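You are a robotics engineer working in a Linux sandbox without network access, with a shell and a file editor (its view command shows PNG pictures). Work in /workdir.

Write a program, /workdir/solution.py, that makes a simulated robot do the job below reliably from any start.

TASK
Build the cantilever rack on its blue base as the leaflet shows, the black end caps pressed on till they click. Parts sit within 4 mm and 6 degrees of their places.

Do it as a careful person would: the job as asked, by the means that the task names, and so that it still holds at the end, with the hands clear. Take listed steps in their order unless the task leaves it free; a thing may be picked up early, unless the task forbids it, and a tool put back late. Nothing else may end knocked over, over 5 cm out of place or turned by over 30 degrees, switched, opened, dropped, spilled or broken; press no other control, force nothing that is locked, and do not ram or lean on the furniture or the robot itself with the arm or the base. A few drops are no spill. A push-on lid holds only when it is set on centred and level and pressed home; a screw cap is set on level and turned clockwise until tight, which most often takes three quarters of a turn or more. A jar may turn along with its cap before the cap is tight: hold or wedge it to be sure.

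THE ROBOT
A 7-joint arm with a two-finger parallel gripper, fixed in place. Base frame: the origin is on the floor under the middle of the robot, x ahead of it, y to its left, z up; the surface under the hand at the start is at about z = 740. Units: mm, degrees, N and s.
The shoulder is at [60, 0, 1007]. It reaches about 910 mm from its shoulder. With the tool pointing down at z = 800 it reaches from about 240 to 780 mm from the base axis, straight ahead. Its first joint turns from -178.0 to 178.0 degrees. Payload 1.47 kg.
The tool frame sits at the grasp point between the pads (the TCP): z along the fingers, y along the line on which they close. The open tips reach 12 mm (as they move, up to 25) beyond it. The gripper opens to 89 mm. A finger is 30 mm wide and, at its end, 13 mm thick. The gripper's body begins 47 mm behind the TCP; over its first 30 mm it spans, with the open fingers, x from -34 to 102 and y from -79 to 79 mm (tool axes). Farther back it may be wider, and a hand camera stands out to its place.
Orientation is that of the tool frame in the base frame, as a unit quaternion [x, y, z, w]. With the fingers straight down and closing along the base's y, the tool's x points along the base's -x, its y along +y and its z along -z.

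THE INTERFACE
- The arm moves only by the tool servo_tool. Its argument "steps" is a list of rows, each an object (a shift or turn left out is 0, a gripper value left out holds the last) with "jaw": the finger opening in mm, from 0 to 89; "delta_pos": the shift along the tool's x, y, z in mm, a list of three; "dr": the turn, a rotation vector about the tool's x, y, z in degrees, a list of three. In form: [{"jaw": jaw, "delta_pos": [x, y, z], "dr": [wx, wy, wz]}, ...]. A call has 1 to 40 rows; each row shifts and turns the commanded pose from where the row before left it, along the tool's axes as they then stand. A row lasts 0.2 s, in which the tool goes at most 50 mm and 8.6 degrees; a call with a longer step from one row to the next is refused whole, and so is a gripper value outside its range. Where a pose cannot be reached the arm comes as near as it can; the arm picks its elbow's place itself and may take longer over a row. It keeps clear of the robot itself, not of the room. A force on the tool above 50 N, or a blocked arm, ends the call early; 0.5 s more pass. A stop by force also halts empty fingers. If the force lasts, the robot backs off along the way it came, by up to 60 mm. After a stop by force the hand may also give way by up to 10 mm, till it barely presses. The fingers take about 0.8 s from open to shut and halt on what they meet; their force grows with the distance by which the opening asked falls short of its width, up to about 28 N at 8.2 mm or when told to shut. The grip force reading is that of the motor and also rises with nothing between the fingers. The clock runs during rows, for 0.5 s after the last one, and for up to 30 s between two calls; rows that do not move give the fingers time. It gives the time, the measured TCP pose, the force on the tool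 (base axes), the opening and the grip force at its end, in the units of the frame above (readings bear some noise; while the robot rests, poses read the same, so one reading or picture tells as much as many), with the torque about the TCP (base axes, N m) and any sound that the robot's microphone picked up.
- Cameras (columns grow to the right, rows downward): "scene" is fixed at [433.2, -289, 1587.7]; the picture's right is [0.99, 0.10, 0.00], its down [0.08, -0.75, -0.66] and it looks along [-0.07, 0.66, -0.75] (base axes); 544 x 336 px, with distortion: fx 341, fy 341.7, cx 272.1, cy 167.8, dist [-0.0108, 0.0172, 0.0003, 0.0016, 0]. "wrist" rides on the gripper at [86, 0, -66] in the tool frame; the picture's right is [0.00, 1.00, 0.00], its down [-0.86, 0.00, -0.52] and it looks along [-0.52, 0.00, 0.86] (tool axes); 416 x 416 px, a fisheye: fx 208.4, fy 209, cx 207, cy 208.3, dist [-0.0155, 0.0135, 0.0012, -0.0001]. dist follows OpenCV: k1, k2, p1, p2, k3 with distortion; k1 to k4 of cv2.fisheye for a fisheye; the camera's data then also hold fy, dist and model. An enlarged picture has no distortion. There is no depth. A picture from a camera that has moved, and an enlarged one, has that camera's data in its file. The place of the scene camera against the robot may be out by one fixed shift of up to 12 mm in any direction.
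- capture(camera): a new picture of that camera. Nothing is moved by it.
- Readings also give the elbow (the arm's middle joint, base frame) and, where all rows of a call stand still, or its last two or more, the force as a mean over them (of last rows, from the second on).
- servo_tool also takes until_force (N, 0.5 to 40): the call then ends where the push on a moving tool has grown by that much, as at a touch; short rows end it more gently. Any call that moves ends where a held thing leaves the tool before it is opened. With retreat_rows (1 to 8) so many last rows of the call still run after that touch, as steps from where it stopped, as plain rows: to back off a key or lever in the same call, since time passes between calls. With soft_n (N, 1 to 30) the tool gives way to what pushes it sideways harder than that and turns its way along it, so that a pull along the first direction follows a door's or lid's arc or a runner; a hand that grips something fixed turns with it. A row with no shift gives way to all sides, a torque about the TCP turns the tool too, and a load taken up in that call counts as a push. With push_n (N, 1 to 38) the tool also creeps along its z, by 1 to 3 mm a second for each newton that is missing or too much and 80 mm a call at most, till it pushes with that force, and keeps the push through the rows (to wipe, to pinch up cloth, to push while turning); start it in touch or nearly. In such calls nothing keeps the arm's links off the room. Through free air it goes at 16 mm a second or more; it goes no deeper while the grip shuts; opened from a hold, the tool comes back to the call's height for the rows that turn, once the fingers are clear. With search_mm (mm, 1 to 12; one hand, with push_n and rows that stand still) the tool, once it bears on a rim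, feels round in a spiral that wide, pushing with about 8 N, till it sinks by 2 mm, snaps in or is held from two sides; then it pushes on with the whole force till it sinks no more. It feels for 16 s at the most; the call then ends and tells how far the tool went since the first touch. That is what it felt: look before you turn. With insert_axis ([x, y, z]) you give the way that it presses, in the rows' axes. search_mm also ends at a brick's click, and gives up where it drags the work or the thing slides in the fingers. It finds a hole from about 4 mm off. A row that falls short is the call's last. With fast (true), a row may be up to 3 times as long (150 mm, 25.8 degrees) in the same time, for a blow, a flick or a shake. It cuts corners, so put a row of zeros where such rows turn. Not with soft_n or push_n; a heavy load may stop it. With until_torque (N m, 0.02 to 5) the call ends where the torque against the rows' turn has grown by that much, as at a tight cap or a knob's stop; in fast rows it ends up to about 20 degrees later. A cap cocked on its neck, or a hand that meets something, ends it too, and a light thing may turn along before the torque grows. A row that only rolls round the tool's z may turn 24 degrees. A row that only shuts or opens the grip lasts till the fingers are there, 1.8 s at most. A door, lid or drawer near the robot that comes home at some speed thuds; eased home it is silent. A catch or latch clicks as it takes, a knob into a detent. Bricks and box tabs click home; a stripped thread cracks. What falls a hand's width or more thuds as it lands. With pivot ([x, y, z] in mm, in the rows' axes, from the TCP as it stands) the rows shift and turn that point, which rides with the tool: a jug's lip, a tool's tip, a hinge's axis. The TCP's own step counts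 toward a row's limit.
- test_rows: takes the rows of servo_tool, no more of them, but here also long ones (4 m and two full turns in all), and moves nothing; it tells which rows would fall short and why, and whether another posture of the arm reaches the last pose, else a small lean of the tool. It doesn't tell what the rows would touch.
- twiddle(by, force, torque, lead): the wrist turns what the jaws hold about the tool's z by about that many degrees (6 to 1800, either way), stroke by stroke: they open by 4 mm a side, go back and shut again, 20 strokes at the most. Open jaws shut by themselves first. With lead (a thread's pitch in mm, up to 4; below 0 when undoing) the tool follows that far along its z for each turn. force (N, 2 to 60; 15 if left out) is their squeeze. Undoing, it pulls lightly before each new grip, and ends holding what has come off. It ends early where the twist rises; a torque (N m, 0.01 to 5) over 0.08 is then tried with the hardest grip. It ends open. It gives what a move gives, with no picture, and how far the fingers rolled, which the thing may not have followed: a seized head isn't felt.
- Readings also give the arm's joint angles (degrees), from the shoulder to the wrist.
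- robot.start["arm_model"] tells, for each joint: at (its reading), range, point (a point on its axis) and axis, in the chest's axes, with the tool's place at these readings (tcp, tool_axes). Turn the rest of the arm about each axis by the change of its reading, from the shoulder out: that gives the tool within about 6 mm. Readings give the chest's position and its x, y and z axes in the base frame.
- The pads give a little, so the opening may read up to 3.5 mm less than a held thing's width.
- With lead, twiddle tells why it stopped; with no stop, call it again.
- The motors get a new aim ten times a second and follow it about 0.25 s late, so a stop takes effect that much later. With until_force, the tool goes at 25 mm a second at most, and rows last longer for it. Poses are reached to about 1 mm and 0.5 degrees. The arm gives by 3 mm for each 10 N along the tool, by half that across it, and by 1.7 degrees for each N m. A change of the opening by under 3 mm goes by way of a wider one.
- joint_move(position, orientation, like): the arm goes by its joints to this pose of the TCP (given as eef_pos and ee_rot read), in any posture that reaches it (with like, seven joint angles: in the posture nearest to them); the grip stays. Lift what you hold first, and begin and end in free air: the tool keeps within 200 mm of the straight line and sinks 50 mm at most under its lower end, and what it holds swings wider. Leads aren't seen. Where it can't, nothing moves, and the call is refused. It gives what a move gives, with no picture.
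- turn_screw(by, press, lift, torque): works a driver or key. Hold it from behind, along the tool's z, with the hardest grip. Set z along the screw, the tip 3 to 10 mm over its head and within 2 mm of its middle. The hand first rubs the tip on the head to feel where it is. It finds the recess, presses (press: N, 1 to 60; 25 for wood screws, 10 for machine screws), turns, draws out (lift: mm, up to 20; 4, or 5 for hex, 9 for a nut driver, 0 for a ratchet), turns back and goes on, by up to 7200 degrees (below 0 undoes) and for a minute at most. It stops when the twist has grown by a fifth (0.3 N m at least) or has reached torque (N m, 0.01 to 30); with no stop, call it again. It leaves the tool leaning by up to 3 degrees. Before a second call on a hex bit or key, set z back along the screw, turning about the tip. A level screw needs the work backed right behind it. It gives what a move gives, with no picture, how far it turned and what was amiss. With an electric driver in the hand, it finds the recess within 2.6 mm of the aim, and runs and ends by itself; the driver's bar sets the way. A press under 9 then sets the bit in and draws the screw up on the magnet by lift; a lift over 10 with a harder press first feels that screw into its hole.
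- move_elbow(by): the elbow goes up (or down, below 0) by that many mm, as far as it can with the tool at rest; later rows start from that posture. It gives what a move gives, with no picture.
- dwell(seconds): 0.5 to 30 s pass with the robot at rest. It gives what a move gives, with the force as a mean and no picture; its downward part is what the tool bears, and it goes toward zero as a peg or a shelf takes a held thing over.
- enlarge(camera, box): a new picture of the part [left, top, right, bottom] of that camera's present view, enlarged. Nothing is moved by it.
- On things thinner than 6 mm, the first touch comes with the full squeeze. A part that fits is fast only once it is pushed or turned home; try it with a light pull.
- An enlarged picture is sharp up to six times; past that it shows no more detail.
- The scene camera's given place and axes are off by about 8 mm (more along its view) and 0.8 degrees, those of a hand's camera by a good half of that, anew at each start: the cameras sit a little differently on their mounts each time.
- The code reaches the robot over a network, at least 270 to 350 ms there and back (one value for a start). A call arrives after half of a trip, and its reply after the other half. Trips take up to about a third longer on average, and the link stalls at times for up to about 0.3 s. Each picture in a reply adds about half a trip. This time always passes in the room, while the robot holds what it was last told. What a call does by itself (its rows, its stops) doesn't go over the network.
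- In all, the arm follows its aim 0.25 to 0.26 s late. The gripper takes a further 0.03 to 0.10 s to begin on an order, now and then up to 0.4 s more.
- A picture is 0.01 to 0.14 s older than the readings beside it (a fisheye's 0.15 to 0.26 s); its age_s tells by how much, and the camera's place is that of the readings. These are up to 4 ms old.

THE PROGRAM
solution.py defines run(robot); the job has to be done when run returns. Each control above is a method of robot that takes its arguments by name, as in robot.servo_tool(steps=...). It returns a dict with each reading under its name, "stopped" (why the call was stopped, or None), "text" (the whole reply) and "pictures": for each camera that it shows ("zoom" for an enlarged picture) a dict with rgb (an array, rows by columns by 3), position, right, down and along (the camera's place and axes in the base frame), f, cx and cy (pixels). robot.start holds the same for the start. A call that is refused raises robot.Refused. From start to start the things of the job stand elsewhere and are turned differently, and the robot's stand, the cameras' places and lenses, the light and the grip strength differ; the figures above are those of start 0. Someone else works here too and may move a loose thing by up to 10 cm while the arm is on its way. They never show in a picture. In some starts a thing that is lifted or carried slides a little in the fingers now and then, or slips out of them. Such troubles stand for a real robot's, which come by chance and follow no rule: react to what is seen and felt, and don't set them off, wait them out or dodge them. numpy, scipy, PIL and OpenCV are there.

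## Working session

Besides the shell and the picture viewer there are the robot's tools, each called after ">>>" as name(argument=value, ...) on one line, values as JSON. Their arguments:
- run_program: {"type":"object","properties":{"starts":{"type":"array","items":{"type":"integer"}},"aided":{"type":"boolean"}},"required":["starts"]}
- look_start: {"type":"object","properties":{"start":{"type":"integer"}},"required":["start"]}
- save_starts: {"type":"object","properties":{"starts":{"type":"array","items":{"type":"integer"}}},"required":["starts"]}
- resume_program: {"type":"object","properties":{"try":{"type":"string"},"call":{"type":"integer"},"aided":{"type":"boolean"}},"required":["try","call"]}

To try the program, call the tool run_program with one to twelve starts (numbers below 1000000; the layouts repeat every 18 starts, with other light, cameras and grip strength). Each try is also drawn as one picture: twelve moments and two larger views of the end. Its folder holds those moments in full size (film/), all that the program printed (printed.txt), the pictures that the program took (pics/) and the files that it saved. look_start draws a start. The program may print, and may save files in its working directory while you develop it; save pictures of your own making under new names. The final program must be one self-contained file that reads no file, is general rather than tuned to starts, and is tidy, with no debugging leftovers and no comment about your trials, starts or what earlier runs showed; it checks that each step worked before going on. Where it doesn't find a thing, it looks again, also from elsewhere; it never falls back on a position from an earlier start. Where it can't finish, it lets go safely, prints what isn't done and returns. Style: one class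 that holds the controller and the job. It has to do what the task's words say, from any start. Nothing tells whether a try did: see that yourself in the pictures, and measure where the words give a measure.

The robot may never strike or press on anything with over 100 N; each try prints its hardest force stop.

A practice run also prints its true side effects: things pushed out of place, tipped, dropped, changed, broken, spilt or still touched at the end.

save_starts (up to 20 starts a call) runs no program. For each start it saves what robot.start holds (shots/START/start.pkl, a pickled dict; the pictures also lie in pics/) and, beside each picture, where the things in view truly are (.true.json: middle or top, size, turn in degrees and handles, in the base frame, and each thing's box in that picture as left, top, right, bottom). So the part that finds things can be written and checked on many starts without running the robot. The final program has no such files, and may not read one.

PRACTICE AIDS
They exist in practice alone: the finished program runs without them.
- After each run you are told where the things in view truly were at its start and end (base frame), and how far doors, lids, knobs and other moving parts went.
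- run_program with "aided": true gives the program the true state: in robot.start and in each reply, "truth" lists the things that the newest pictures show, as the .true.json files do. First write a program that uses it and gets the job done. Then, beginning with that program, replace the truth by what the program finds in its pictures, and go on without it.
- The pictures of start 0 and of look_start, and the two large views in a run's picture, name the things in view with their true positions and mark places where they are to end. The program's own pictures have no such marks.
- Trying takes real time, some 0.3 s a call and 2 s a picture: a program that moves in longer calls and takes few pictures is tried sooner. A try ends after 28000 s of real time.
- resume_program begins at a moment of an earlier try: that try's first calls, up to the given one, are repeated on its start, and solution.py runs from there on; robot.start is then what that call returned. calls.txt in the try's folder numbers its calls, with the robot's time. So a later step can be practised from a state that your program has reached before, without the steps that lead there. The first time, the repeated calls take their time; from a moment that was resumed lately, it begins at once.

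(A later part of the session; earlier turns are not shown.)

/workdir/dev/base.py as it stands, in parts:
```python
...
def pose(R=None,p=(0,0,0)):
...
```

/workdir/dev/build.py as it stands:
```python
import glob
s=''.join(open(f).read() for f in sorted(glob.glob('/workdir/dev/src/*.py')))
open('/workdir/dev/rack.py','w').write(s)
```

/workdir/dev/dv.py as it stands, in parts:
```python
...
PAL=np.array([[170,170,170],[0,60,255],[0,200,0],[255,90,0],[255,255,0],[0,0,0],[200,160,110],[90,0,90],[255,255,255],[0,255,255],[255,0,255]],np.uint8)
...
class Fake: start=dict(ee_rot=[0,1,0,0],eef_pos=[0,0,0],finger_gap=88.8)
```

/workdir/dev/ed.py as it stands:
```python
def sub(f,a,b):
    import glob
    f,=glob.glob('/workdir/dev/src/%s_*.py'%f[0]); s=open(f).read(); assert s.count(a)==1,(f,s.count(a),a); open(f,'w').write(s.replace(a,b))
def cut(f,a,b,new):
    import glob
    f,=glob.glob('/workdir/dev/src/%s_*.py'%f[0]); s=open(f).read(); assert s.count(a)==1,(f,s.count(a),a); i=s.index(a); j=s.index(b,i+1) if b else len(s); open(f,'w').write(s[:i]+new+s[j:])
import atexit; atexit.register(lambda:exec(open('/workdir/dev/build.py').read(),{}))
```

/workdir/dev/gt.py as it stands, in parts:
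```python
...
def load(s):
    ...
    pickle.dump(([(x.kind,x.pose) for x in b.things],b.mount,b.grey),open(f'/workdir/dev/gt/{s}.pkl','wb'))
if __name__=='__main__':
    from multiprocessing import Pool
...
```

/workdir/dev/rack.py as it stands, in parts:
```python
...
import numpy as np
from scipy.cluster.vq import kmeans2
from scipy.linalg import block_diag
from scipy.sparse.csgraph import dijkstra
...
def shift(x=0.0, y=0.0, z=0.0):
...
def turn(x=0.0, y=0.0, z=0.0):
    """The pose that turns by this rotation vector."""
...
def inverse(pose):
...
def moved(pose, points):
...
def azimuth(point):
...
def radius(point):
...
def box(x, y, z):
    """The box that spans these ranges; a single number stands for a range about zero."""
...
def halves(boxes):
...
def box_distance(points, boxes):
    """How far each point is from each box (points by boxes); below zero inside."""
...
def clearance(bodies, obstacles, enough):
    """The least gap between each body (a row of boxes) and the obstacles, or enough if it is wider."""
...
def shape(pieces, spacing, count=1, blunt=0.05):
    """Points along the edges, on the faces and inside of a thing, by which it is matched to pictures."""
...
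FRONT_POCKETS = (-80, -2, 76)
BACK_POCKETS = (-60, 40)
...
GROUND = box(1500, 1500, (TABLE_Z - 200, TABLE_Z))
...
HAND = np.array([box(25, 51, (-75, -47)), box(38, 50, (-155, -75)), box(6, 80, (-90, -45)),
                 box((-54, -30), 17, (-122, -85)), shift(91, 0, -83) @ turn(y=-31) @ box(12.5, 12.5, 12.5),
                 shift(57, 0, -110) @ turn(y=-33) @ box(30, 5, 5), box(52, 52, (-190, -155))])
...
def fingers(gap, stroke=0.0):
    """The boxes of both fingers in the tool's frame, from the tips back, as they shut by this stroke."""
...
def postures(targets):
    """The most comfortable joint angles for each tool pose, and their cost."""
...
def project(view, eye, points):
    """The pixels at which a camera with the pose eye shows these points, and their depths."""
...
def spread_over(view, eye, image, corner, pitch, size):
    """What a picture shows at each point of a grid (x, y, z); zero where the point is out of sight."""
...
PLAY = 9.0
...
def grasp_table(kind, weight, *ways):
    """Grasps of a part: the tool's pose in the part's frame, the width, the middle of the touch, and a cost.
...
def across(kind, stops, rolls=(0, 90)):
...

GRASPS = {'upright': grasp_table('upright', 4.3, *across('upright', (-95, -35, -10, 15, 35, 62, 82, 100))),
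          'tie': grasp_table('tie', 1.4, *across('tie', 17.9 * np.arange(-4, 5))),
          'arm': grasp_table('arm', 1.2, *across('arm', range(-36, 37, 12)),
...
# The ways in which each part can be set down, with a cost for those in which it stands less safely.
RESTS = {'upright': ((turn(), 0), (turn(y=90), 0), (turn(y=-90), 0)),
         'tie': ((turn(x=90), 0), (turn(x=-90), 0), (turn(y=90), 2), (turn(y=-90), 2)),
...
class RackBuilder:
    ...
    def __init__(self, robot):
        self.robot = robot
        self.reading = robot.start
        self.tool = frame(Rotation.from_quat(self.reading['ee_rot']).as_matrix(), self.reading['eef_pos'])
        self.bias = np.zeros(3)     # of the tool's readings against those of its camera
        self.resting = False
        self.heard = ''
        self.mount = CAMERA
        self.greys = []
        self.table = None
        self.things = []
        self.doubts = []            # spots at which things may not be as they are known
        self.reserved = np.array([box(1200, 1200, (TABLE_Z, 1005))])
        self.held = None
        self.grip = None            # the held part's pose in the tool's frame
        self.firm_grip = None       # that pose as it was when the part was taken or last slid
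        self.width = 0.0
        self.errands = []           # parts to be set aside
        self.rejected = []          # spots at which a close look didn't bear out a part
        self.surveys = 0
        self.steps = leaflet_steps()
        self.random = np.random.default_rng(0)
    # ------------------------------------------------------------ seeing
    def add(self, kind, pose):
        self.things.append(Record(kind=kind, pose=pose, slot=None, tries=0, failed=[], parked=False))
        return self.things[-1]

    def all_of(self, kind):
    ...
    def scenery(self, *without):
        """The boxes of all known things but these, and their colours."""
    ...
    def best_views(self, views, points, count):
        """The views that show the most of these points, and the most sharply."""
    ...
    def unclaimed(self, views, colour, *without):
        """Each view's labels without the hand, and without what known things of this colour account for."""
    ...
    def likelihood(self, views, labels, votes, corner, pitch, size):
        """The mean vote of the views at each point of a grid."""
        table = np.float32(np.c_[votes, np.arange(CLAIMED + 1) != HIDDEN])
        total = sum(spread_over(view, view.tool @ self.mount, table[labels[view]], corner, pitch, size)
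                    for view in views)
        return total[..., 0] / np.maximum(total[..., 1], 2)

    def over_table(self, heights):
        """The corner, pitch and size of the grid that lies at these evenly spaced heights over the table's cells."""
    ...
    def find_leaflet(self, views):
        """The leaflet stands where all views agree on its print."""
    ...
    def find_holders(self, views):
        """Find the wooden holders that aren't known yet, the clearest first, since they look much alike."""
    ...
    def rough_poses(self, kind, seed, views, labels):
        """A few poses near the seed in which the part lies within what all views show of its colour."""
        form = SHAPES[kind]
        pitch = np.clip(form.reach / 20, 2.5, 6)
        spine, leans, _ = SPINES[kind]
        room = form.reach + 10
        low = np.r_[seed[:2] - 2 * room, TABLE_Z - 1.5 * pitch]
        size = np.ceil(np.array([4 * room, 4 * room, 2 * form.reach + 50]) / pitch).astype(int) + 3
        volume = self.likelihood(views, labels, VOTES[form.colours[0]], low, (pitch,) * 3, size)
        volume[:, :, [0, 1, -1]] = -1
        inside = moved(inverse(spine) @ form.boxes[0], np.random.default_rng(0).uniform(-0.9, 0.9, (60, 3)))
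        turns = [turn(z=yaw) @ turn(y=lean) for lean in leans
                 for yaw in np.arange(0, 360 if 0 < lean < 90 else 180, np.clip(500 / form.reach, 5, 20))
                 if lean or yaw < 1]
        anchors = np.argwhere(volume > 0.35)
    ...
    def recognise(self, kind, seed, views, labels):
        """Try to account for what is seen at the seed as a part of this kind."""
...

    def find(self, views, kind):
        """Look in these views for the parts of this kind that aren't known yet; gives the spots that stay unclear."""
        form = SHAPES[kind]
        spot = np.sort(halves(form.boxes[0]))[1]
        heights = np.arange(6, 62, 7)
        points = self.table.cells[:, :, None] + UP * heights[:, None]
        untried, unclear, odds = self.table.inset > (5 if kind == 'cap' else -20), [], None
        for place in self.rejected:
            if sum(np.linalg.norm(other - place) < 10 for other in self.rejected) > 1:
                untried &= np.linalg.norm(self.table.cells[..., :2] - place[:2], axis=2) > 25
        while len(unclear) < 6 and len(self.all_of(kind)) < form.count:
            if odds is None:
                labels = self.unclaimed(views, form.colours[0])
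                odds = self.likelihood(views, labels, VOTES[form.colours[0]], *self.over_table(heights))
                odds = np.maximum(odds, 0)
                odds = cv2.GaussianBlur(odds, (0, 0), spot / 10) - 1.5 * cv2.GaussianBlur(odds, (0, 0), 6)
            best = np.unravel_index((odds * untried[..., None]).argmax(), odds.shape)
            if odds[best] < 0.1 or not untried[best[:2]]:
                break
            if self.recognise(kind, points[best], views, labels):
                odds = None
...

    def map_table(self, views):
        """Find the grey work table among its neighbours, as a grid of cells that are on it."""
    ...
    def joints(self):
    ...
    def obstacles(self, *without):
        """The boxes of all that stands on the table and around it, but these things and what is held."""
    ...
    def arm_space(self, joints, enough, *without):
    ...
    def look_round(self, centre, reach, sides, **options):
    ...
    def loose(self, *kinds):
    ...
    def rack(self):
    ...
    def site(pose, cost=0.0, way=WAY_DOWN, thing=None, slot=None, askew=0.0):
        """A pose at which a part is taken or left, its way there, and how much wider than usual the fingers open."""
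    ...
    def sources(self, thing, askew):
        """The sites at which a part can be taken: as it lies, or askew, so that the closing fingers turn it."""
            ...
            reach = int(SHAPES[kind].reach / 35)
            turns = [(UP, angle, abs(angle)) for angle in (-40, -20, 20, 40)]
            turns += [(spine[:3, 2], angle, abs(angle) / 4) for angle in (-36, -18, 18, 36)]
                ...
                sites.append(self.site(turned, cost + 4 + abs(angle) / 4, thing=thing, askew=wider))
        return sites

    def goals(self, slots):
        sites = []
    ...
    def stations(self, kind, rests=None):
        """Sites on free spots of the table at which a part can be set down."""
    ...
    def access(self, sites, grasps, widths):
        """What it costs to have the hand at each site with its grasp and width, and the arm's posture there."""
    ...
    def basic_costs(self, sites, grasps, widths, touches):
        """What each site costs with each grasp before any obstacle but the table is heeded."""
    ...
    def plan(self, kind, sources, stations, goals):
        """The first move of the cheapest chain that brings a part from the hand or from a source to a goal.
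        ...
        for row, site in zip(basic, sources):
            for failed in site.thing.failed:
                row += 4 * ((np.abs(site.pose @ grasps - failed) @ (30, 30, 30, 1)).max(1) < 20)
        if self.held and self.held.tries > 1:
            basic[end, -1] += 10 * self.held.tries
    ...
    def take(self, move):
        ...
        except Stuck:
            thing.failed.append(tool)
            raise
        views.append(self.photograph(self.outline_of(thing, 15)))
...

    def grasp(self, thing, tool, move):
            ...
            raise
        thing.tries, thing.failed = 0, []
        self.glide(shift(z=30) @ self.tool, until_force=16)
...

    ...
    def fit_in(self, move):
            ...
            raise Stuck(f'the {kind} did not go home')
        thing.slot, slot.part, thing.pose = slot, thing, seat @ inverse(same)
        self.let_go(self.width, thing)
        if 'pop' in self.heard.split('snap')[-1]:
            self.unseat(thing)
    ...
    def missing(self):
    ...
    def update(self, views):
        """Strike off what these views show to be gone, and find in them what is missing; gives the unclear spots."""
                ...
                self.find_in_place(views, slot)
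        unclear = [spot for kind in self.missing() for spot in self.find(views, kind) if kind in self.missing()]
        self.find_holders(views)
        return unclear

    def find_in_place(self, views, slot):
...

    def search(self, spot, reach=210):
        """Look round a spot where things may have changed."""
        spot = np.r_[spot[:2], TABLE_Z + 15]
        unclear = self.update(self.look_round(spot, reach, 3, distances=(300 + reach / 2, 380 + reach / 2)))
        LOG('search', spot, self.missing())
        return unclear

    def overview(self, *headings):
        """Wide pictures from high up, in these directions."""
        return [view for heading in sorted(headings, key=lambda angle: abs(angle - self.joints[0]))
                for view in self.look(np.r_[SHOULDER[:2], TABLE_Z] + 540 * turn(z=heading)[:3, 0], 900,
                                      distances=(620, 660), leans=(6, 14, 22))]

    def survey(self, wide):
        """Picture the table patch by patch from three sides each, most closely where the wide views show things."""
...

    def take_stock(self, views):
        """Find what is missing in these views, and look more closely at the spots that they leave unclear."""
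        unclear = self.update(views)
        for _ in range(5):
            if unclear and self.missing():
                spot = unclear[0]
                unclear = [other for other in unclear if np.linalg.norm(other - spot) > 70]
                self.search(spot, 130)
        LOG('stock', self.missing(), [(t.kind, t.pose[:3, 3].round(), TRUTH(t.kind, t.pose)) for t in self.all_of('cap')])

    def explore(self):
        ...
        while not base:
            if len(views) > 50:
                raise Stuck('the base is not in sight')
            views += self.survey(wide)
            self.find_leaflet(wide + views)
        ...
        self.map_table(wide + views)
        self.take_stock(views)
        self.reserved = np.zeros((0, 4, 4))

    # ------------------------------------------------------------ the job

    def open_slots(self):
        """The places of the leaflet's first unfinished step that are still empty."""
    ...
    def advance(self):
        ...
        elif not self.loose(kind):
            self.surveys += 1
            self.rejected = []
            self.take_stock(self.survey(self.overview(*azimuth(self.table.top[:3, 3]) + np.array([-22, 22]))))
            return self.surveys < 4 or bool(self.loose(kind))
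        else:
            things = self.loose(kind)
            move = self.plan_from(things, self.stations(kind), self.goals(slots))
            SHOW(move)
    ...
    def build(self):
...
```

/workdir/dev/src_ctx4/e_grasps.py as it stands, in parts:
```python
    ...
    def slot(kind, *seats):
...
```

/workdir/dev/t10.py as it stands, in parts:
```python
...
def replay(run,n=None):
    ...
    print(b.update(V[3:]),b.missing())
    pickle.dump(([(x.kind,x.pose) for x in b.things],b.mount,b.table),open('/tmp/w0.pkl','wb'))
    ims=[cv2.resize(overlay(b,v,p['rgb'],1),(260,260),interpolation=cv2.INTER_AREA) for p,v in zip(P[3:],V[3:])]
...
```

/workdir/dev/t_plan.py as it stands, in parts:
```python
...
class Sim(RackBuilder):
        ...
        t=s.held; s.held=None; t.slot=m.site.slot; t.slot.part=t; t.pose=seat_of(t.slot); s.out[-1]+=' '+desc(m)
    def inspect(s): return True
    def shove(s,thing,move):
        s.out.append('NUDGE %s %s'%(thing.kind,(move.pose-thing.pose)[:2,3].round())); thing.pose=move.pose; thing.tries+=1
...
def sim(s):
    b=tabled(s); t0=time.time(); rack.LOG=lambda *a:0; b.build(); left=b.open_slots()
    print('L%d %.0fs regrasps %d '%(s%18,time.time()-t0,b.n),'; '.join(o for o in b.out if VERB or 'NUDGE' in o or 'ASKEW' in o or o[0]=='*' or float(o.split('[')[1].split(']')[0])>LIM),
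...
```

View /tmp/m.png

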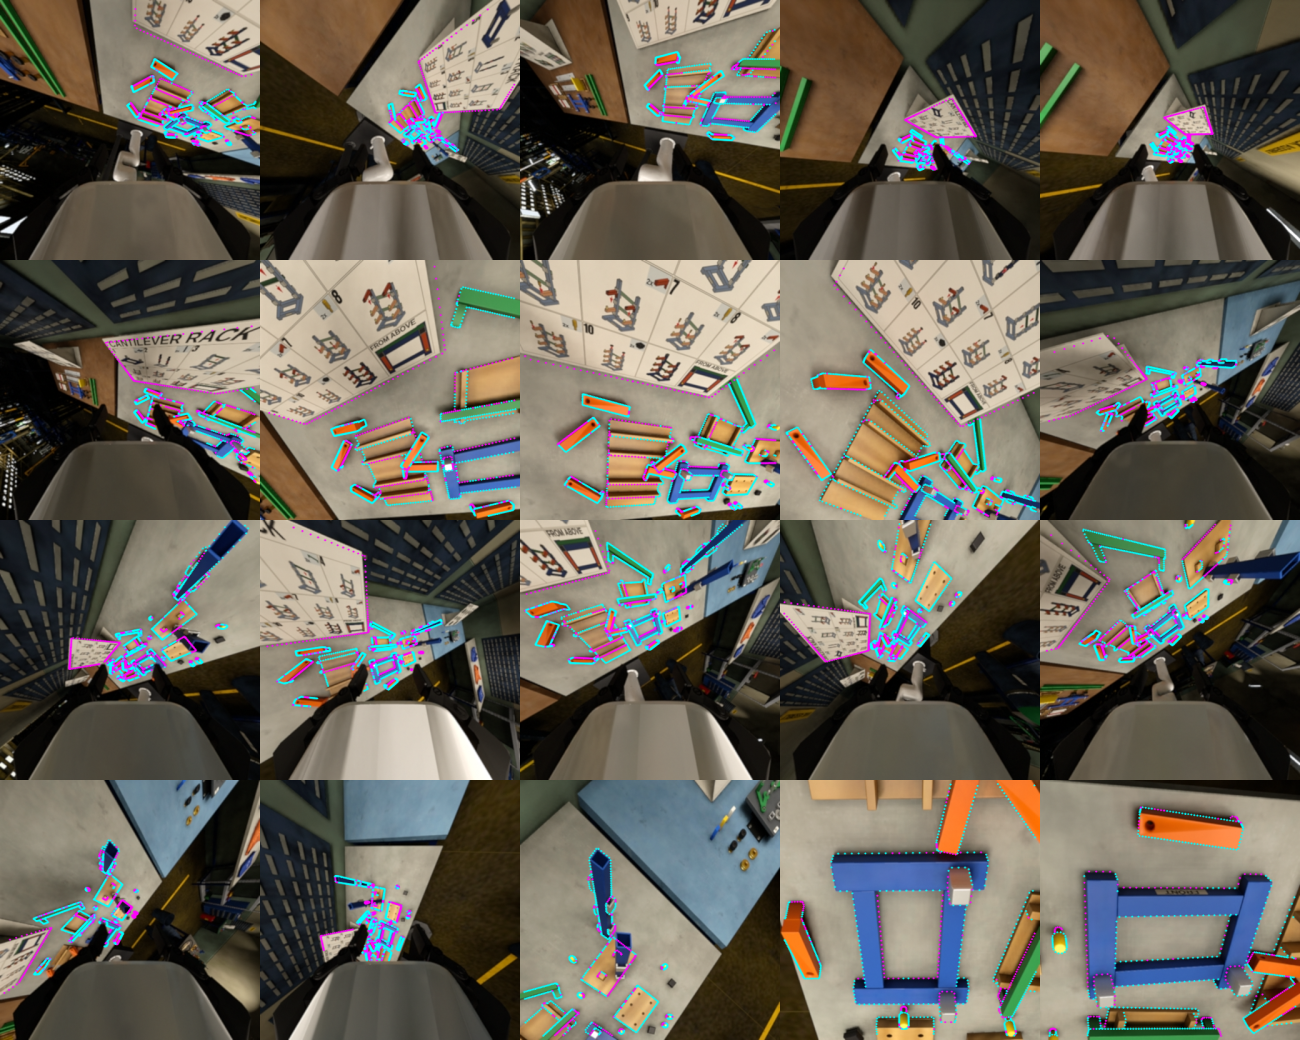

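```bash
cd /workdir/dev; export OMP_NUM_THREADS=1 OPENBLAS_NUM_THREADS=1; python3 - <<'E'
from ed import *
cut('k',"    def survey(self, wide):","    def take_stock",'''    def patches(self, wide, everywhere):
        """The middles of a few patches that cover the table where the wide views show things, or everywhere."""
        painted = np.isin(np.arange(CLAIMED + 1), (BLUE, GREEN, ORANGE, YELLOW, BLACK, WOOD))
        busy = self.likelihood(wide, self.unclaimed(wide, GREY), painted, *self.over_table([12]))[..., 0] > 0.3
        cells = self.table.cells
        usable = (self.table.inset > 22) & (radius(cells) < 860)
        for leaflet in self.all_of('leaflet'):
            usable &= box_distance(cells.reshape(-1, 3), leaflet.pose @ LEAFLET_BACK).min(1).reshape(usable.shape) > 25
        todo = np.float32(usable * (busy + 0.02 * everywhere))
        middles = []
        while len(middles) < 10 and todo.sum() > 3:
            i, j = np.unravel_index((cv2.GaussianBlur(todo, (0, 0), 85 / CELL) * usable).argmax(), todo.shape)
            covered = np.linalg.norm(cells - cells[i, j], axis=2) < 175
            if todo[covered].sum() < 3:
                break
            middles.append(cells[i, j])
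            todo[covered] = 0
        return middles

    def survey(self, wide, everywhere):
        """Picture the table patch by patch, from three sides each."""
        way = np.sign(azimuth(self.table.top[:3, 3]) - self.joints[0] + 0.01)
        return [view for middle in sorted(self.patches(wide, everywhere), key=lambda middle: way * azimuth(middle))
                for view in self.look_round(middle + 30 * UP, 215, 3, distances=(420, 480))]

''')
sub('k',"views += self.survey(wide)","views += self.survey(wide, bool(views))")
sub('k',"self.take_stock(self.survey(self.overview(*azimuth(self.table.top[:3, 3]) + np.array([-22, 22]))))","self.take_stock(self.survey(self.overview(*azimuth(self.table.top[:3, 3]) + np.array([-22, 22])), True))")
sub('k',"if len(views) > 50:","if len(views) > 45:")
sub('a',"from scipy.cluster.vq import kmeans2\n","")
sub('g',"""        total = sum(spread_over(view, view.tool @ self.mount, table[labels[view]], corner, pitch, size)
                    for view in views)
""","""        total = np.zeros((*size, 2), np.float32)
        for view in views:
            total += spread_over(view, view.tool @ self.mount, table[labels[view]], corner, pitch, size)
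""")
E
cat > t11.py <<'E'
from t10 import *
ims=[]
for run in sys.argv[1:]:
    b,P,V=replay(run,3); b.map_table(V); b.find_leaflet(V)
    T=b.table; im=np.nanmedian([np.where((a:=spread_over(v,v.tool@b.mount,p['rgb'].astype(np.float32)+1,*b.over_table([12]))[:,:,0])>.9,a,np.nan) for p,v in zip(P,V)],0)
    im=cv2.resize(np.nan_to_num(im).clip(0,255).astype(np.uint8),None,fx=2,fy=2)
    M=b.patches(V,False); print(run,len(M),len(b.patches(V,True)))
    for m in M: cv2.circle(im,tuple(np.int32((m-T.cells[0,0])[1::-1]/3).tolist()),int(175/3),(255,0,0))
    z=np.zeros((470,470,3),np.uint8); im=im[:470,:470]; z[:im.shape[0],:im.shape[1]]=im; ims.append(z)
cv2.imwrite('/tmp/m.png',np.vstack([np.hstack(ims[k:k+3]) for k in range(0,len(ims),3)])[...,::-1])
E
python3 t11.py 020_start117 020_start123 020_start126 020_start136 013_start65 013_start66 2>&1 | grep -v Warn | tail
```

```text
  T=b.table; im=np.nanmedian([np.where((a:=spread_over(v,v.tool@b.mount,p['rgb'].astype(np.float32)+1,*b.over_table([12]))[:,:,0])>.9,a,np.nan) for p,v in zip(P,V)],0)
020_start117 9 10
020_start123 10 10
020_start126 10 10
020_start136 10 10
013_start65 10 10
013_start66 10 10
```

View /tmp/m.png

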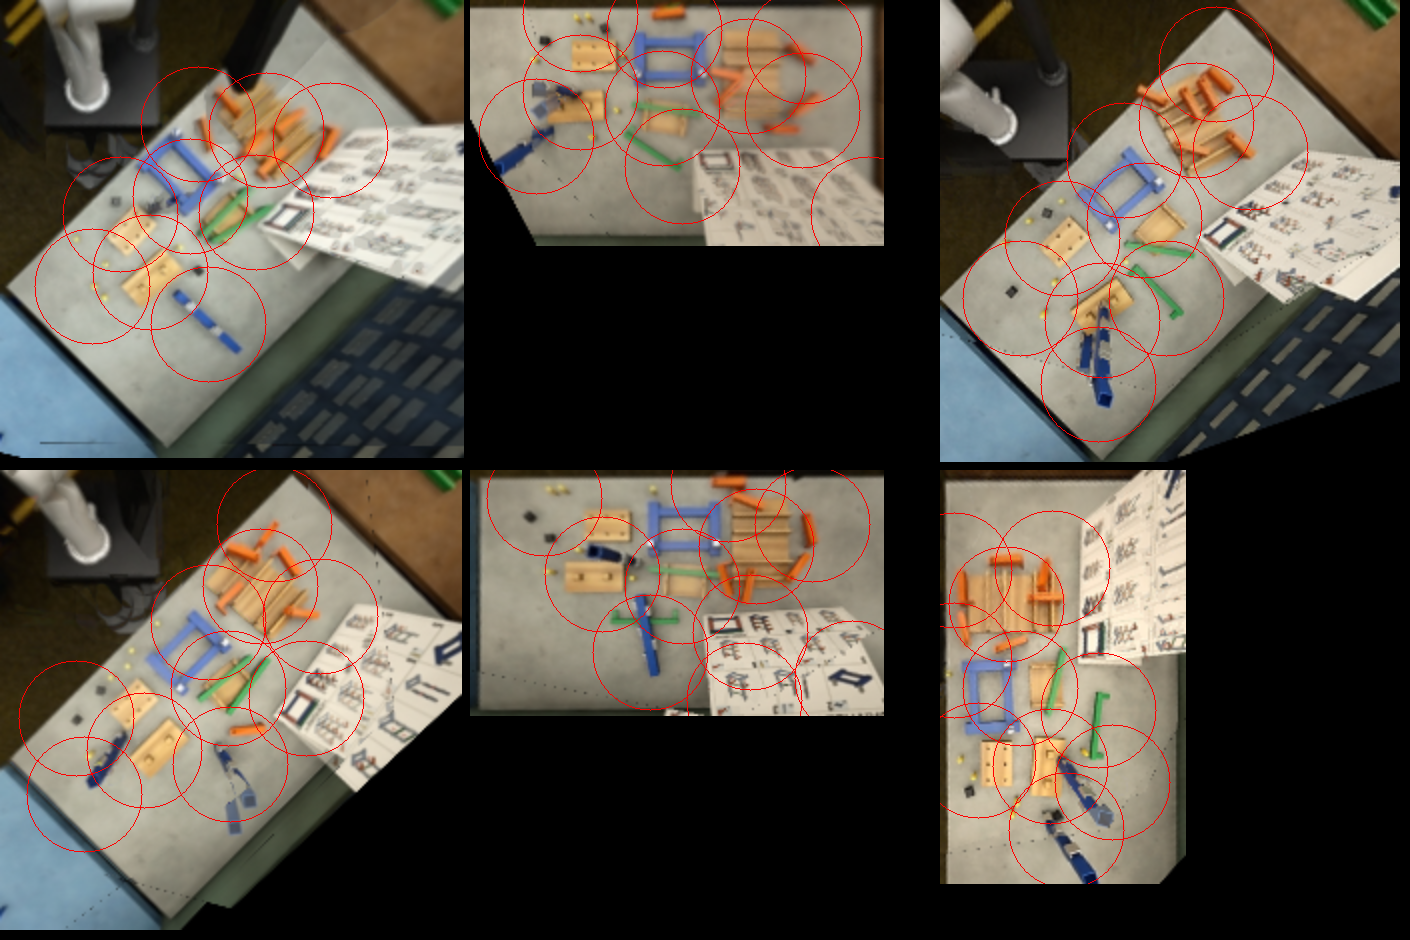

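```bash
cd /workdir/dev; export OMP_NUM_THREADS=1 OPENBLAS_NUM_THREADS=1; cat > t9.py <<'E'
from t10 import *
run=sys.argv[1]; kind=sys.argv[2]; seeds=eval(sys.argv[3]); lo,hi=eval(sys.argv[4]) if len(sys.argv)>4 else (3,23)
b,P,V=replay(run,hi); V=V[lo:]; P=P[lo:]; th,b.mount,b.table=pickle.load(open('/tmp/w0.pkl','rb'))
for k,p in th: b.add(k,p)
rack.DEBUG=print; ims=[]
for sd in seeds:
    sd=np.array(sd,float); b.things=[t for t in b.things if t.kind!=kind or np.linalg.norm(t.pose[:2,3]-sd[:2])>30]
    lab=b.unclaimed(V,SHAPES[kind].colours[0])
    print('seed',sd,b.likelihood(V,lab,VOTES[SHAPES[kind].colours[0]],np.r_[sd[:2],746],(1,1,14),(1,1,12))); r=b.recognise(kind,sd,V,lab)
    w=max(SHAPES[kind].reach*1.2,40); c=sd+(100*UP if kind=='upright' else 0)
    for v in b.best_views(V,c+10*CORNERS,6):
        px,d=project(v,v.tool@b.mount,c); h=w*v.f/d; M=np.array([[100/h,0,100-px[0]*100/h],[0,100/h,100-px[1]*100/h]])
        ims.append(np.vstack([cv2.warpAffine(x,M,(200,200)) for x in (P[V.index(v)]['rgb'],PAL[lab[v]])]))
    ims+=[0*ims[0]]*(-len(ims)%6)
cv2.imwrite('/tmp/m.png',np.vstack([np.hstack(ims[k:k+6]) for k in range(0,len(ims),6)])[...,::-1])
E
python3 t9.py 020_start123 upright "[(452,-548,780)]" | (head -1; tail -4); cp /tmp/m.png /tmp/m1.png; python3 t9.py 020_start123 cap "[(293,-648,750)]" | (head -1; tail -6); python3 -c "
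import cv2,numpy as np; cv2.imwrite('/tmp/m.png',np.vstack([cv2.imread('/tmp/m1.png'),cv2.imread('/tmp/m.png')]))"
```

```text
seed [ 452. -548.  780.] [[[-0.53  0.19  0.31  0.    0.01  0.56  0.57  0.55  0.58  0.67  0.35  0.33]]]
seed [ 293. -648.  750.] [[[ 0.6  -0.33 -0.78 -1.   -1.   -0.97 -0.75 -0.63 -0.52 -0.53 -0.45 -0.35]]]
```

View /tmp/m.png

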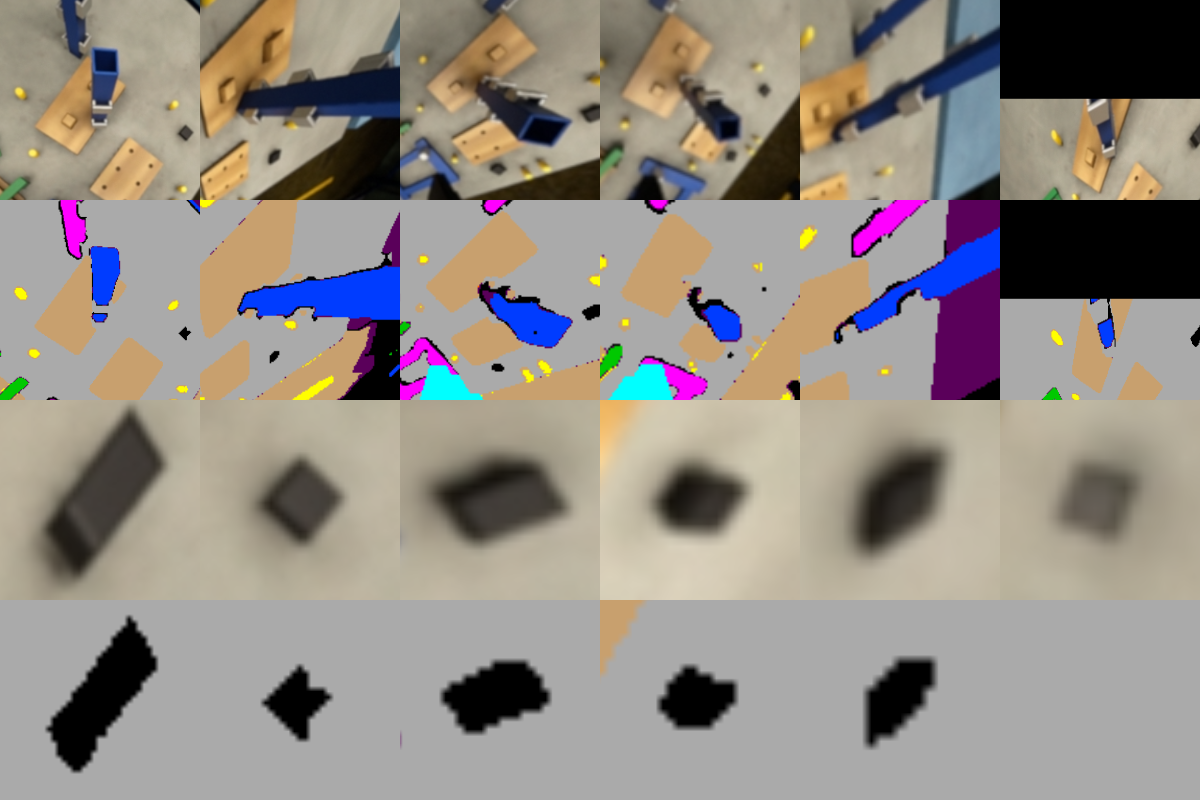

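```bash
cd /workdir/dev; export OMP_NUM_THREADS=1 OPENBLAS_NUM_THREADS=1; python3 - <<'E'
from ed import *
cut('g',"    def find(self, views, kind):","        for place in self.rejected",'''    def find(self, views, kind, heights):
        """Look at these heights for the parts of this kind that aren't known yet; gives the spots that stay unclear."""
        form = SHAPES[kind]
        spot = np.sort(halves(form.boxes[0]))[1]
        points = self.table.cells[:, :, None] + UP * heights[:, None]
        untried = (self.table.inset > (5 if kind == 'cap' else -20)) & (radius(self.table.cells) < 900)
        unclear, odds = [], None
''')
sub('g',"while len(unclear) < 6 and","while len(unclear) < 5 and")
sub('g',"low = np.r_[seed[:2] - 2 * room, TABLE_Z - 1.5 * pitch]","low = np.r_[seed[:2] - 2 * room, max(TABLE_Z - 1.5 * pitch, seed[2] - 2 * form.reach - 10)]")
sub('k',"""        unclear = [spot for kind in self.missing() for spot in self.find(views, kind) if kind in self.missing()]
        self.find_holders(views)
        return unclear
""","""        unclear = [(kind, spot) for heights in (np.arange(6, 62, 7), np.arange(66, 280, 10))
                   for kind in self.missing() for spot in self.find(views, kind, heights)]
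        self.find_holders(views)
        return unclear
""")
cut('k',"    def take_stock(self, views):","        LOG('stock'",'''    def take_stock(self, views):
        """Find what is missing in these views, and look more closely at the spots that they leave unclear."""
        visited = []
        for kind, spot in self.update(views):
            if kind in self.missing() and len(visited) < 5 and all(np.linalg.norm((spot - other)[:2]) > 70 for other in visited):
                visited.append(spot)
                self.search(spot, 150)
''')
cut('k',"    def search(self, spot","    def overview",'''    def search(self, spot, reach=210):
        """Look round a spot where things may have changed."""
        spot = np.r_[spot[:2], TABLE_Z + 30]
        self.update(self.look_round(spot, reach, 3, distances=(300 + reach / 2, 380 + reach / 2)))
        LOG('search', spot, self.missing())

    def look_everywhere(self):
        self.surveys += 1
        self.rejected = []
        self.take_stock(self.survey(self.overview(*azimuth(self.table.top[:3, 3]) + np.array([-22, 22])), True))

''')
cut('k',"            self.surveys += 1\n            self.rejected = []\n            self.take_stock","        else:\n            things = self.loose(kind)","""            self.look_everywhere()
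            return self.surveys < 4 or bool(self.loose(kind))
""")
sub('k',"""        self.take_stock(views)
        self.reserved""","""        self.take_stock(views)
        if 'upright' in self.missing():
            self.look_everywhere()
        self.reserved""")
# askew only about the vertical
cut('i',"            turns = [(UP, angle","        return sites\n\n    def goals",'''            for step, angle in product(range(-reach, reach + 1), (-40, -20, 20, 40)):
                middle = spine[:3, 3] + 28 * step * spine[:3, 2]
                turned = shift(*middle) @ turn(z=angle) @ shift(*-middle) @ pose
                sites.append(self.site(turned, cost + 4 + abs(angle) / 4, thing=thing, askew=abs(angle)))
''')
# memory of grasps
sub('i',"""            for failed in site.thing.failed:
                row += 4 * ((np.abs(site.pose @ grasps - failed) @ (30, 30, 30, 1)).max(1) < 20)
""","""            for failed in self.failed[kind]:
                row += 4 * ((np.abs(site.pose @ grasps - site.thing.pose @ failed) @ (30, 30, 30, 1)).max(1) < 20)
""")
sub('g',"slot=None, tries=0, failed=[], parked=False","slot=None, tries=0, parked=False")
sub('f',"        self.surveys = 0\n","        self.surveys = 0\n        self.failed = {kind: [] for kind in PARTS}      # the grasps tried since a part of that kind last went home\n")
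sub('j',"""            thing.failed.append(tool)
            raise""","""            self.failed[thing.kind].append(inverse(thing.pose) @ tool)
            raise""")
sub('j',"""        thing.failed.append(tool)
        try:""","""        self.failed[thing.kind].append(inverse(thing.pose) @ tool)
        try:""")
sub('j',"thing.tries, thing.failed = 0, []","thing.tries = 0")
sub('j',"""        thing.slot, slot.part, thing.pose = slot, thing, seat @ inverse(same)
""","""        thing.slot, slot.part, thing.pose = slot, thing, seat @ inverse(same)
        self.failed[kind].clear()
""")
E
python3 - <<'E'
s=open('/workdir/dev/t_plan.py').read()
s=s.replace("    def inspect(s): return True","    def inspect(s): return True\n    def look_everywhere(s): s.surveys=9")
s=s.replace("b.build(); left","b.t0=t0; adv=b.advance; b.advance=lambda:time.time()-t0<240 and adv(); b.build(); pickle.dump({k:v for k,v in b.__dict__.items() if k not in ('robot','advance')},open(f'/tmp/end{s%18}.pkl','wb')); left")
open('/workdir/dev/t_plan.py','w').write(s)
E
(timeout 570 python3 t_plan.py 45 47 48 52 55 56 59 60 62 > /tmp/plan.txt 2>&1); cut -c1-330 /tmp/plan.txt
```

```text
L11 58s regrasps 3  *tie[33] 4° 89° |; *upr[3] 44° 44° |; *pin[3] 0° 0° | FAIL upright [[660, -376, 764]]
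L9 70s regrasps 0   FAIL upright [[751, 353, 763]]
L12 40s regrasps 3  *arm[16] 43° 60° | 
L1 44s regrasps 5  *arm[29] 32° 14° | 
L16 103s regrasps 9  *upr[3] 45° 44° |; *cap[3] 30° 29° |; *tie ASKEW[15] 14° 15° |; *arm[2] 15° 15° |; *arm[21] 0° 0° | FAIL arm [[-7, 274, 760]]
L2 96s regrasps 7  *upr[4] 14° 75° |; *upr[3] 45° 44° |; *cap[2] 15° 15° |; *arm[15] 0° 0° | FAIL arm [[192, 577, 759]]
L6 46s regrasps 3  *pin[28] 0° 0° | FAIL pin [[626, 612, 747]]
L5 124s regrasps 7  *upr[4] 59° 60° |; *tie[5] 29° 60° |; *cap[3] 15° 15° |; *arm[3] 0° 15° |; *pin[3] 30° 29° | FAIL arm [[-54, 490, 757]]
L8 119s regrasps 3  *arm ASKEW[15] 45° 45° |; *upr[10] 6° 0° | FAIL arm [[554, 378, 753]]
```

```bash
cd /workdir/dev; export OMP_NUM_THREADS=1 OPENBLAS_NUM_THREADS=1; cat > top.py <<'E'
from gt import *
def endstate(L,cls=RackBuilder):
    b=cls(Fake()); b.__dict__.update(pickle.load(open(f'/tmp/end{L}.pkl','rb'))); return b
def top(b,centre=None,half=230,n=430,extra=()):
    k=b.open_slots(); k=k[0].kind if k else None; T=b.loose(k)
    c=centre if centre is not None else T[0].pose[:3,3] if T else b.things[0].pose[:3,3]
    im=np.full((n,n,3),235,np.uint8); sc=n/2/half
    pix=lambda p:np.int32(np.c_[n/2+(p[:,0]-c[0])*sc,n/2-(p[:,1]-c[1])*sc])
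    cv2.polylines(im,[pix(moved(b.table.top,CORNERS[[0,2,6,4]]))],True,(0,0,0))
    for r in (300,500,700,800): cv2.circle(im,tuple(pix(SHOULDER[None])[0].tolist()),int(r*sc),(200,200,255))
    B,C=b.scenery(); B=np.concatenate([B,[POLE,COLUMN]]); C=np.r_[C,OTHER,OTHER]
    for j in np.argsort(moved(B,CORNERS)[:,:,2].max(1)):
        h=cv2.convexHull(pix(moved(B[j],CORNERS))); cv2.fillConvexPoly(im,h,PAL[C[j]].tolist()); cv2.polylines(im,[h],True,(60,60,60))
    for t in T: cv2.circle(im,tuple(pix(t.pose[None,:3,3])[0].tolist()),int((SHAPES[t.kind].reach+5)*sc),(255,0,255)); print(t.kind,t.pose[:3,3].round(),t.pose[2,:3].round(2),'r',int(radius(t.pose[:3,3])))
    for bx in extra: cv2.polylines(im,[cv2.convexHull(pix(moved(bx,CORNERS)))],True,(255,0,0))
    return im
if __name__=='__main__':
    I=[]
    for L in sys.argv[1:]:
        print('L',L,end=' '); im=top(endstate(L)); cv2.putText(im,L,(5,20),0,.7,(0,0,0),2); I.append(im)
    I+=[0*I[0]]*(-len(I)%3)
    cv2.imwrite('/tmp/m.png',np.vstack([np.hstack(I[k:k+3]) for k in range(0,len(I),3)])[...,::-1])
E
python3 top.py 11 9 16 2 6 5 8
```

```text
L 11 upright [ 661. -377.  764.] [-0.99 -0.01 -0.1 ] r 709
L 9 upright [752. 354. 763.] [-0.02  1.    0.  ] r 776
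L 16 arm [ -8. 274. 761.] [-0.92 -0.06 -0.4 ] r 282
L 2 arm [193. 577. 759.] [-1.  0.  0.] r 592
L 6 pin [627. 612. 747.] [-0.47  0.88  0.  ] r 834
L 5 arm [-54. 490. 758.] [0.71 0.25 0.66] r 503
L 8 arm [555. 379. 754.] [-0.99 -0.01 -0.17] r 623
```

View /tmp/m.png

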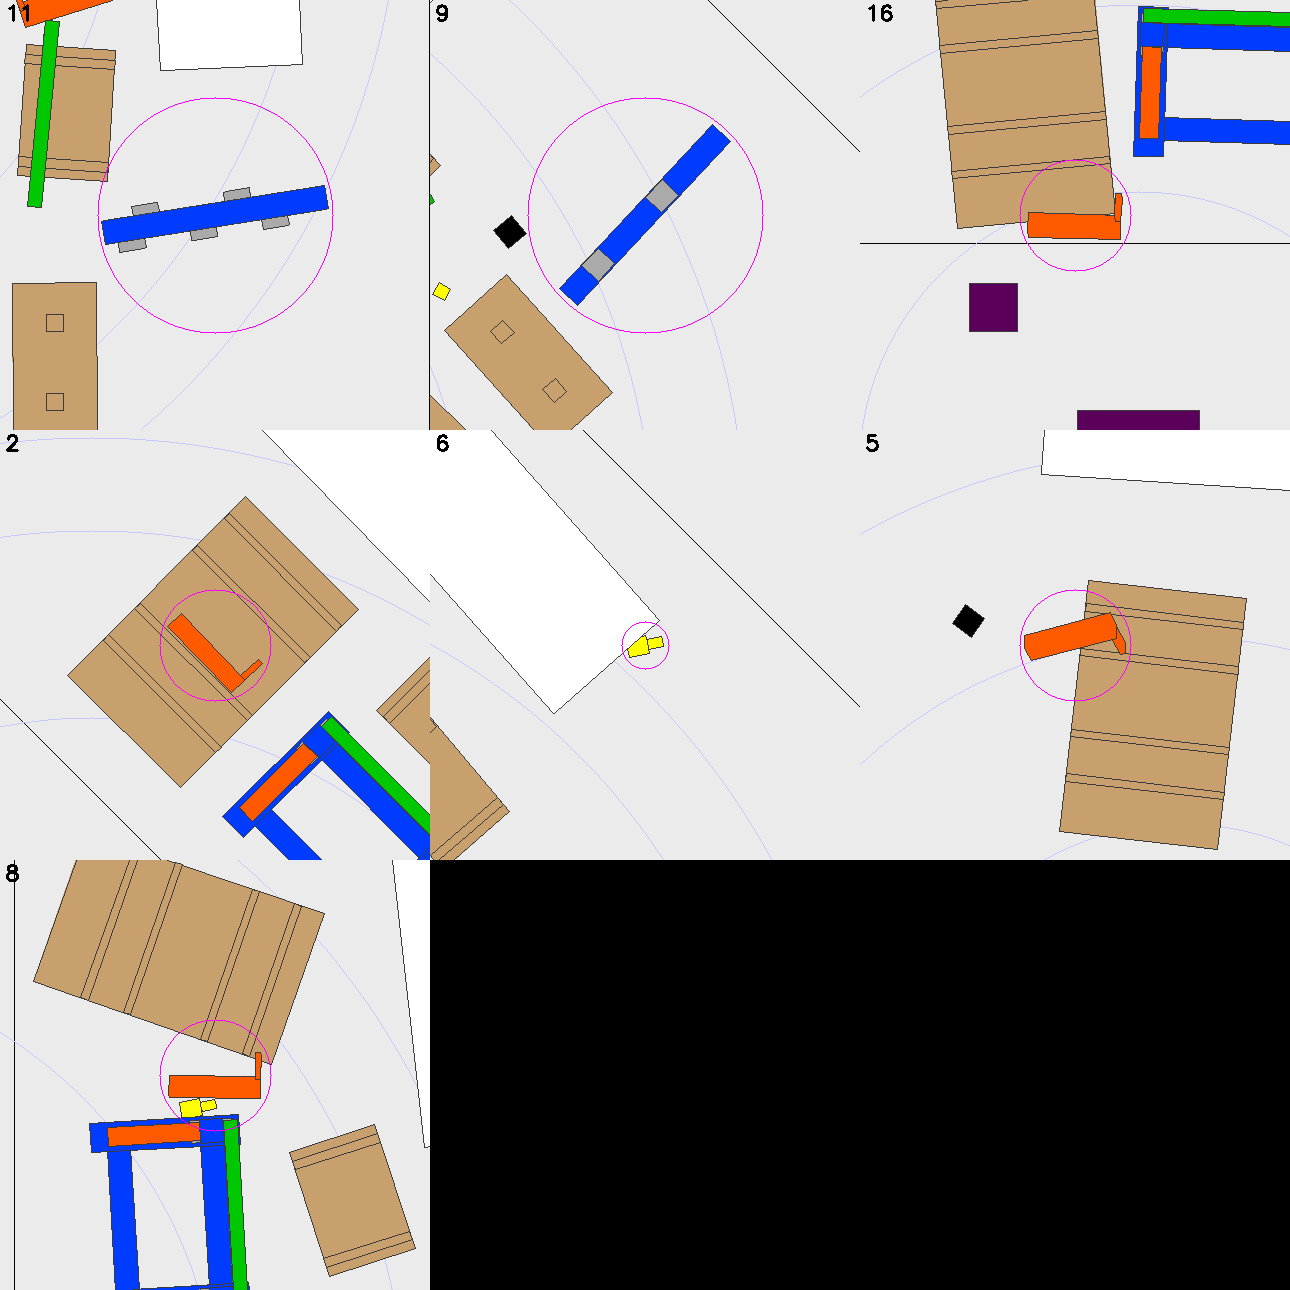

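```bash
cd /workdir/dev; export OMP_NUM_THREADS=1 OPENBLAS_NUM_THREADS=1; python3 - <<'E'
from ed import *
sub('e',"""GRASPS = {'upright': grasp_table('upright', 4.3, *across('upright', (-95, -35, -10, 15, 35, 62, 82, 100))),
""","""def over_pocket(top, side):
    return box(12, sorted((-12.5 * side, 23 * side)), (top - 26, top)), shift(0, 5.25 * side, top - 13), (-13, 13), 2


GRASPS = {'upright': grasp_table('upright', 4.3, *across('upright', (-95, -35, -10, 15, 35, 62, 82, 100)),
                                 over_pocket(FRONT_POCKETS[1], -1), over_pocket(BACK_POCKETS[1], 1)),
""")
sub('e',"'upright': ((turn(), 0), (turn(y=90), 0), (turn(y=-90), 0)),","'upright': ((turn(), 0), (turn(y=90), 0), (turn(y=-90), 0), (turn(x=90), 1), (turn(x=-90), 1)),")
E
cat > why.py <<'E'
from top import *
from collections import Counter
def why(b,t,askew=False):
    G,W,Tc,Q=GRASPS[t.kind]; S=b.sources(t,askew); basic=b.basic_costs(S,G,W,Tc); i,j=np.nonzero(np.isfinite(basic))
    tools=np.array([S[k].pose for k in i])@G[j]; obs=np.concatenate([b.obstacles(t),[GROUND]])
    f=np.array([fingers(w+PLAY+S[k].askew,PLAY+S[k].askew) for k,w in zip(i,W[j])])
    gf=clearance(tools[:,None]@f,obs,6); gh=clearance(tools[:,None]@HAND,obs,16); J,c=postures(tools); ga=b.arm_space(J,20)
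    cost,_=b.access([S[k] for k in i],G[j],W[j])
    print(t.kind,'src cost',S[0].cost,'basic',len(i),'fingers',(gf>1.2).sum(),'hand',(gh>2).sum(),'both',((gf>1.2)&(gh>2)).sum(),'+ik',((gf>1.2)&(gh>2)&np.isfinite(c)).sum(),'+arm',((gf>1.2)&(gh>2)&np.isfinite(c)&(ga>12)).sum(),'access',np.isfinite(cost).sum(),'best finger gap',np.sort(gf[(gh>2)&np.isfinite(c)&(ga>12)])[::-1][:3])
    m=b.plan(t.kind,S,[],b.stations(t.kind)); print('   to a station:',m and round(m.cost,1))
if __name__=='__main__':
  for L in sys.argv[1:]:
    b=endstate(L); print('L',L)
    for t in b.loose(b.open_slots()[0].kind):
        why(b,t); th=b.things; b.things=[x for x in th if not x.slot or x.kind=='base']; print('  without rack:',end=''); why(b,t); b.things=th
E
python3 -c "
from rack import *
print({k:len(v[0]) for k,v in GRASPS.items()}, (GRASPS['upright'][1]>30).sum())"; python3 why.py 11 9 16 2 6 5 8
```

```text
{'upright': 954, 'tie': 1184, 'arm': 1332, 'pin': 152, 'cap': 118} 112
L 11
upright src cost 0 basic 81 fingers 79 hand 81 both 79 +ik 38 +arm 37 access 35 best finger gap [6. 6. 6.]
   to a station: 8.3
  without rack:upright src cost 0 basic 81 fingers 79 hand 81 both 79 +ik 38 +arm 38 access 36 best finger gap [6. 6. 6.]
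   to a station: 8.3
L 9
upright src cost 0 basic 276 fingers 276 hand 274 both 274 +ik 83 +arm 83 access 83 best finger gap [6. 6. 6.]
   to a station: 2.8
  without rack:upright src cost 0 basic 276 fingers 276 hand 274 both 274 +ik 83 +arm 83 access 83 best finger gap [6. 6. 6.]
   to a station: 2.8
L 16
arm src cost 0 basic 129 fingers 72 hand 38 both 28 +ik 1 +arm 1 access 0 best finger gap [1.87 1.16]
   to a station: None
  without rack:arm src cost 0 basic 129 fingers 72 hand 62 both 38 +ik 8 +arm 8 access 6 best finger gap [6. 6. 6.]
   to a station: None
L 2
arm src cost 0 basic 182 fingers 12 hand 141 both 12 +ik 12 +arm 0 access 0 best finger gap [-9.29 -9.29 -9.38]
   to a station: None
  without rack:arm src cost 0 basic 182 fingers 12 hand 162 both 12 +ik 12 +arm 12 access 12 best finger gap [6. 6. 6.]
   to a station: 9.3
L 6
pin src cost 25 basic 34 fingers 0 hand 0 both 0 +ik 0 +arm 0 access 0 best finger gap []
   to a station: None
  without rack:pin src cost 25 basic 34 fingers 0 hand 0 both 0 +ik 0 +arm 0 access 0 best finger gap []
   to a station: None
L 5
arm src cost 0 basic 240 fingers 32 hand 150 both 24 +ik 6 +arm 6 access 0 best finger gap [4.17 4.17 4.06]
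   to a station: None
  without rack:arm src cost 0 basic 240 fingers 32 hand 150 both 24 +ik 6 +arm 6 access 0 best finger gap [4.17 4.17 4.06]
   to a station: None
L 8
arm src cost 0 basic 143 fingers 0 hand 9 both 0 +ik 0 +arm 0 access 0 best finger gap []
   to a station: None
  without rack:arm src cost 0 basic 143 fingers 0 hand 130 both 0 +ik 0 +arm 0 access 0 best finger gap [0.37 0.37 0.37]
   to a station: None
```

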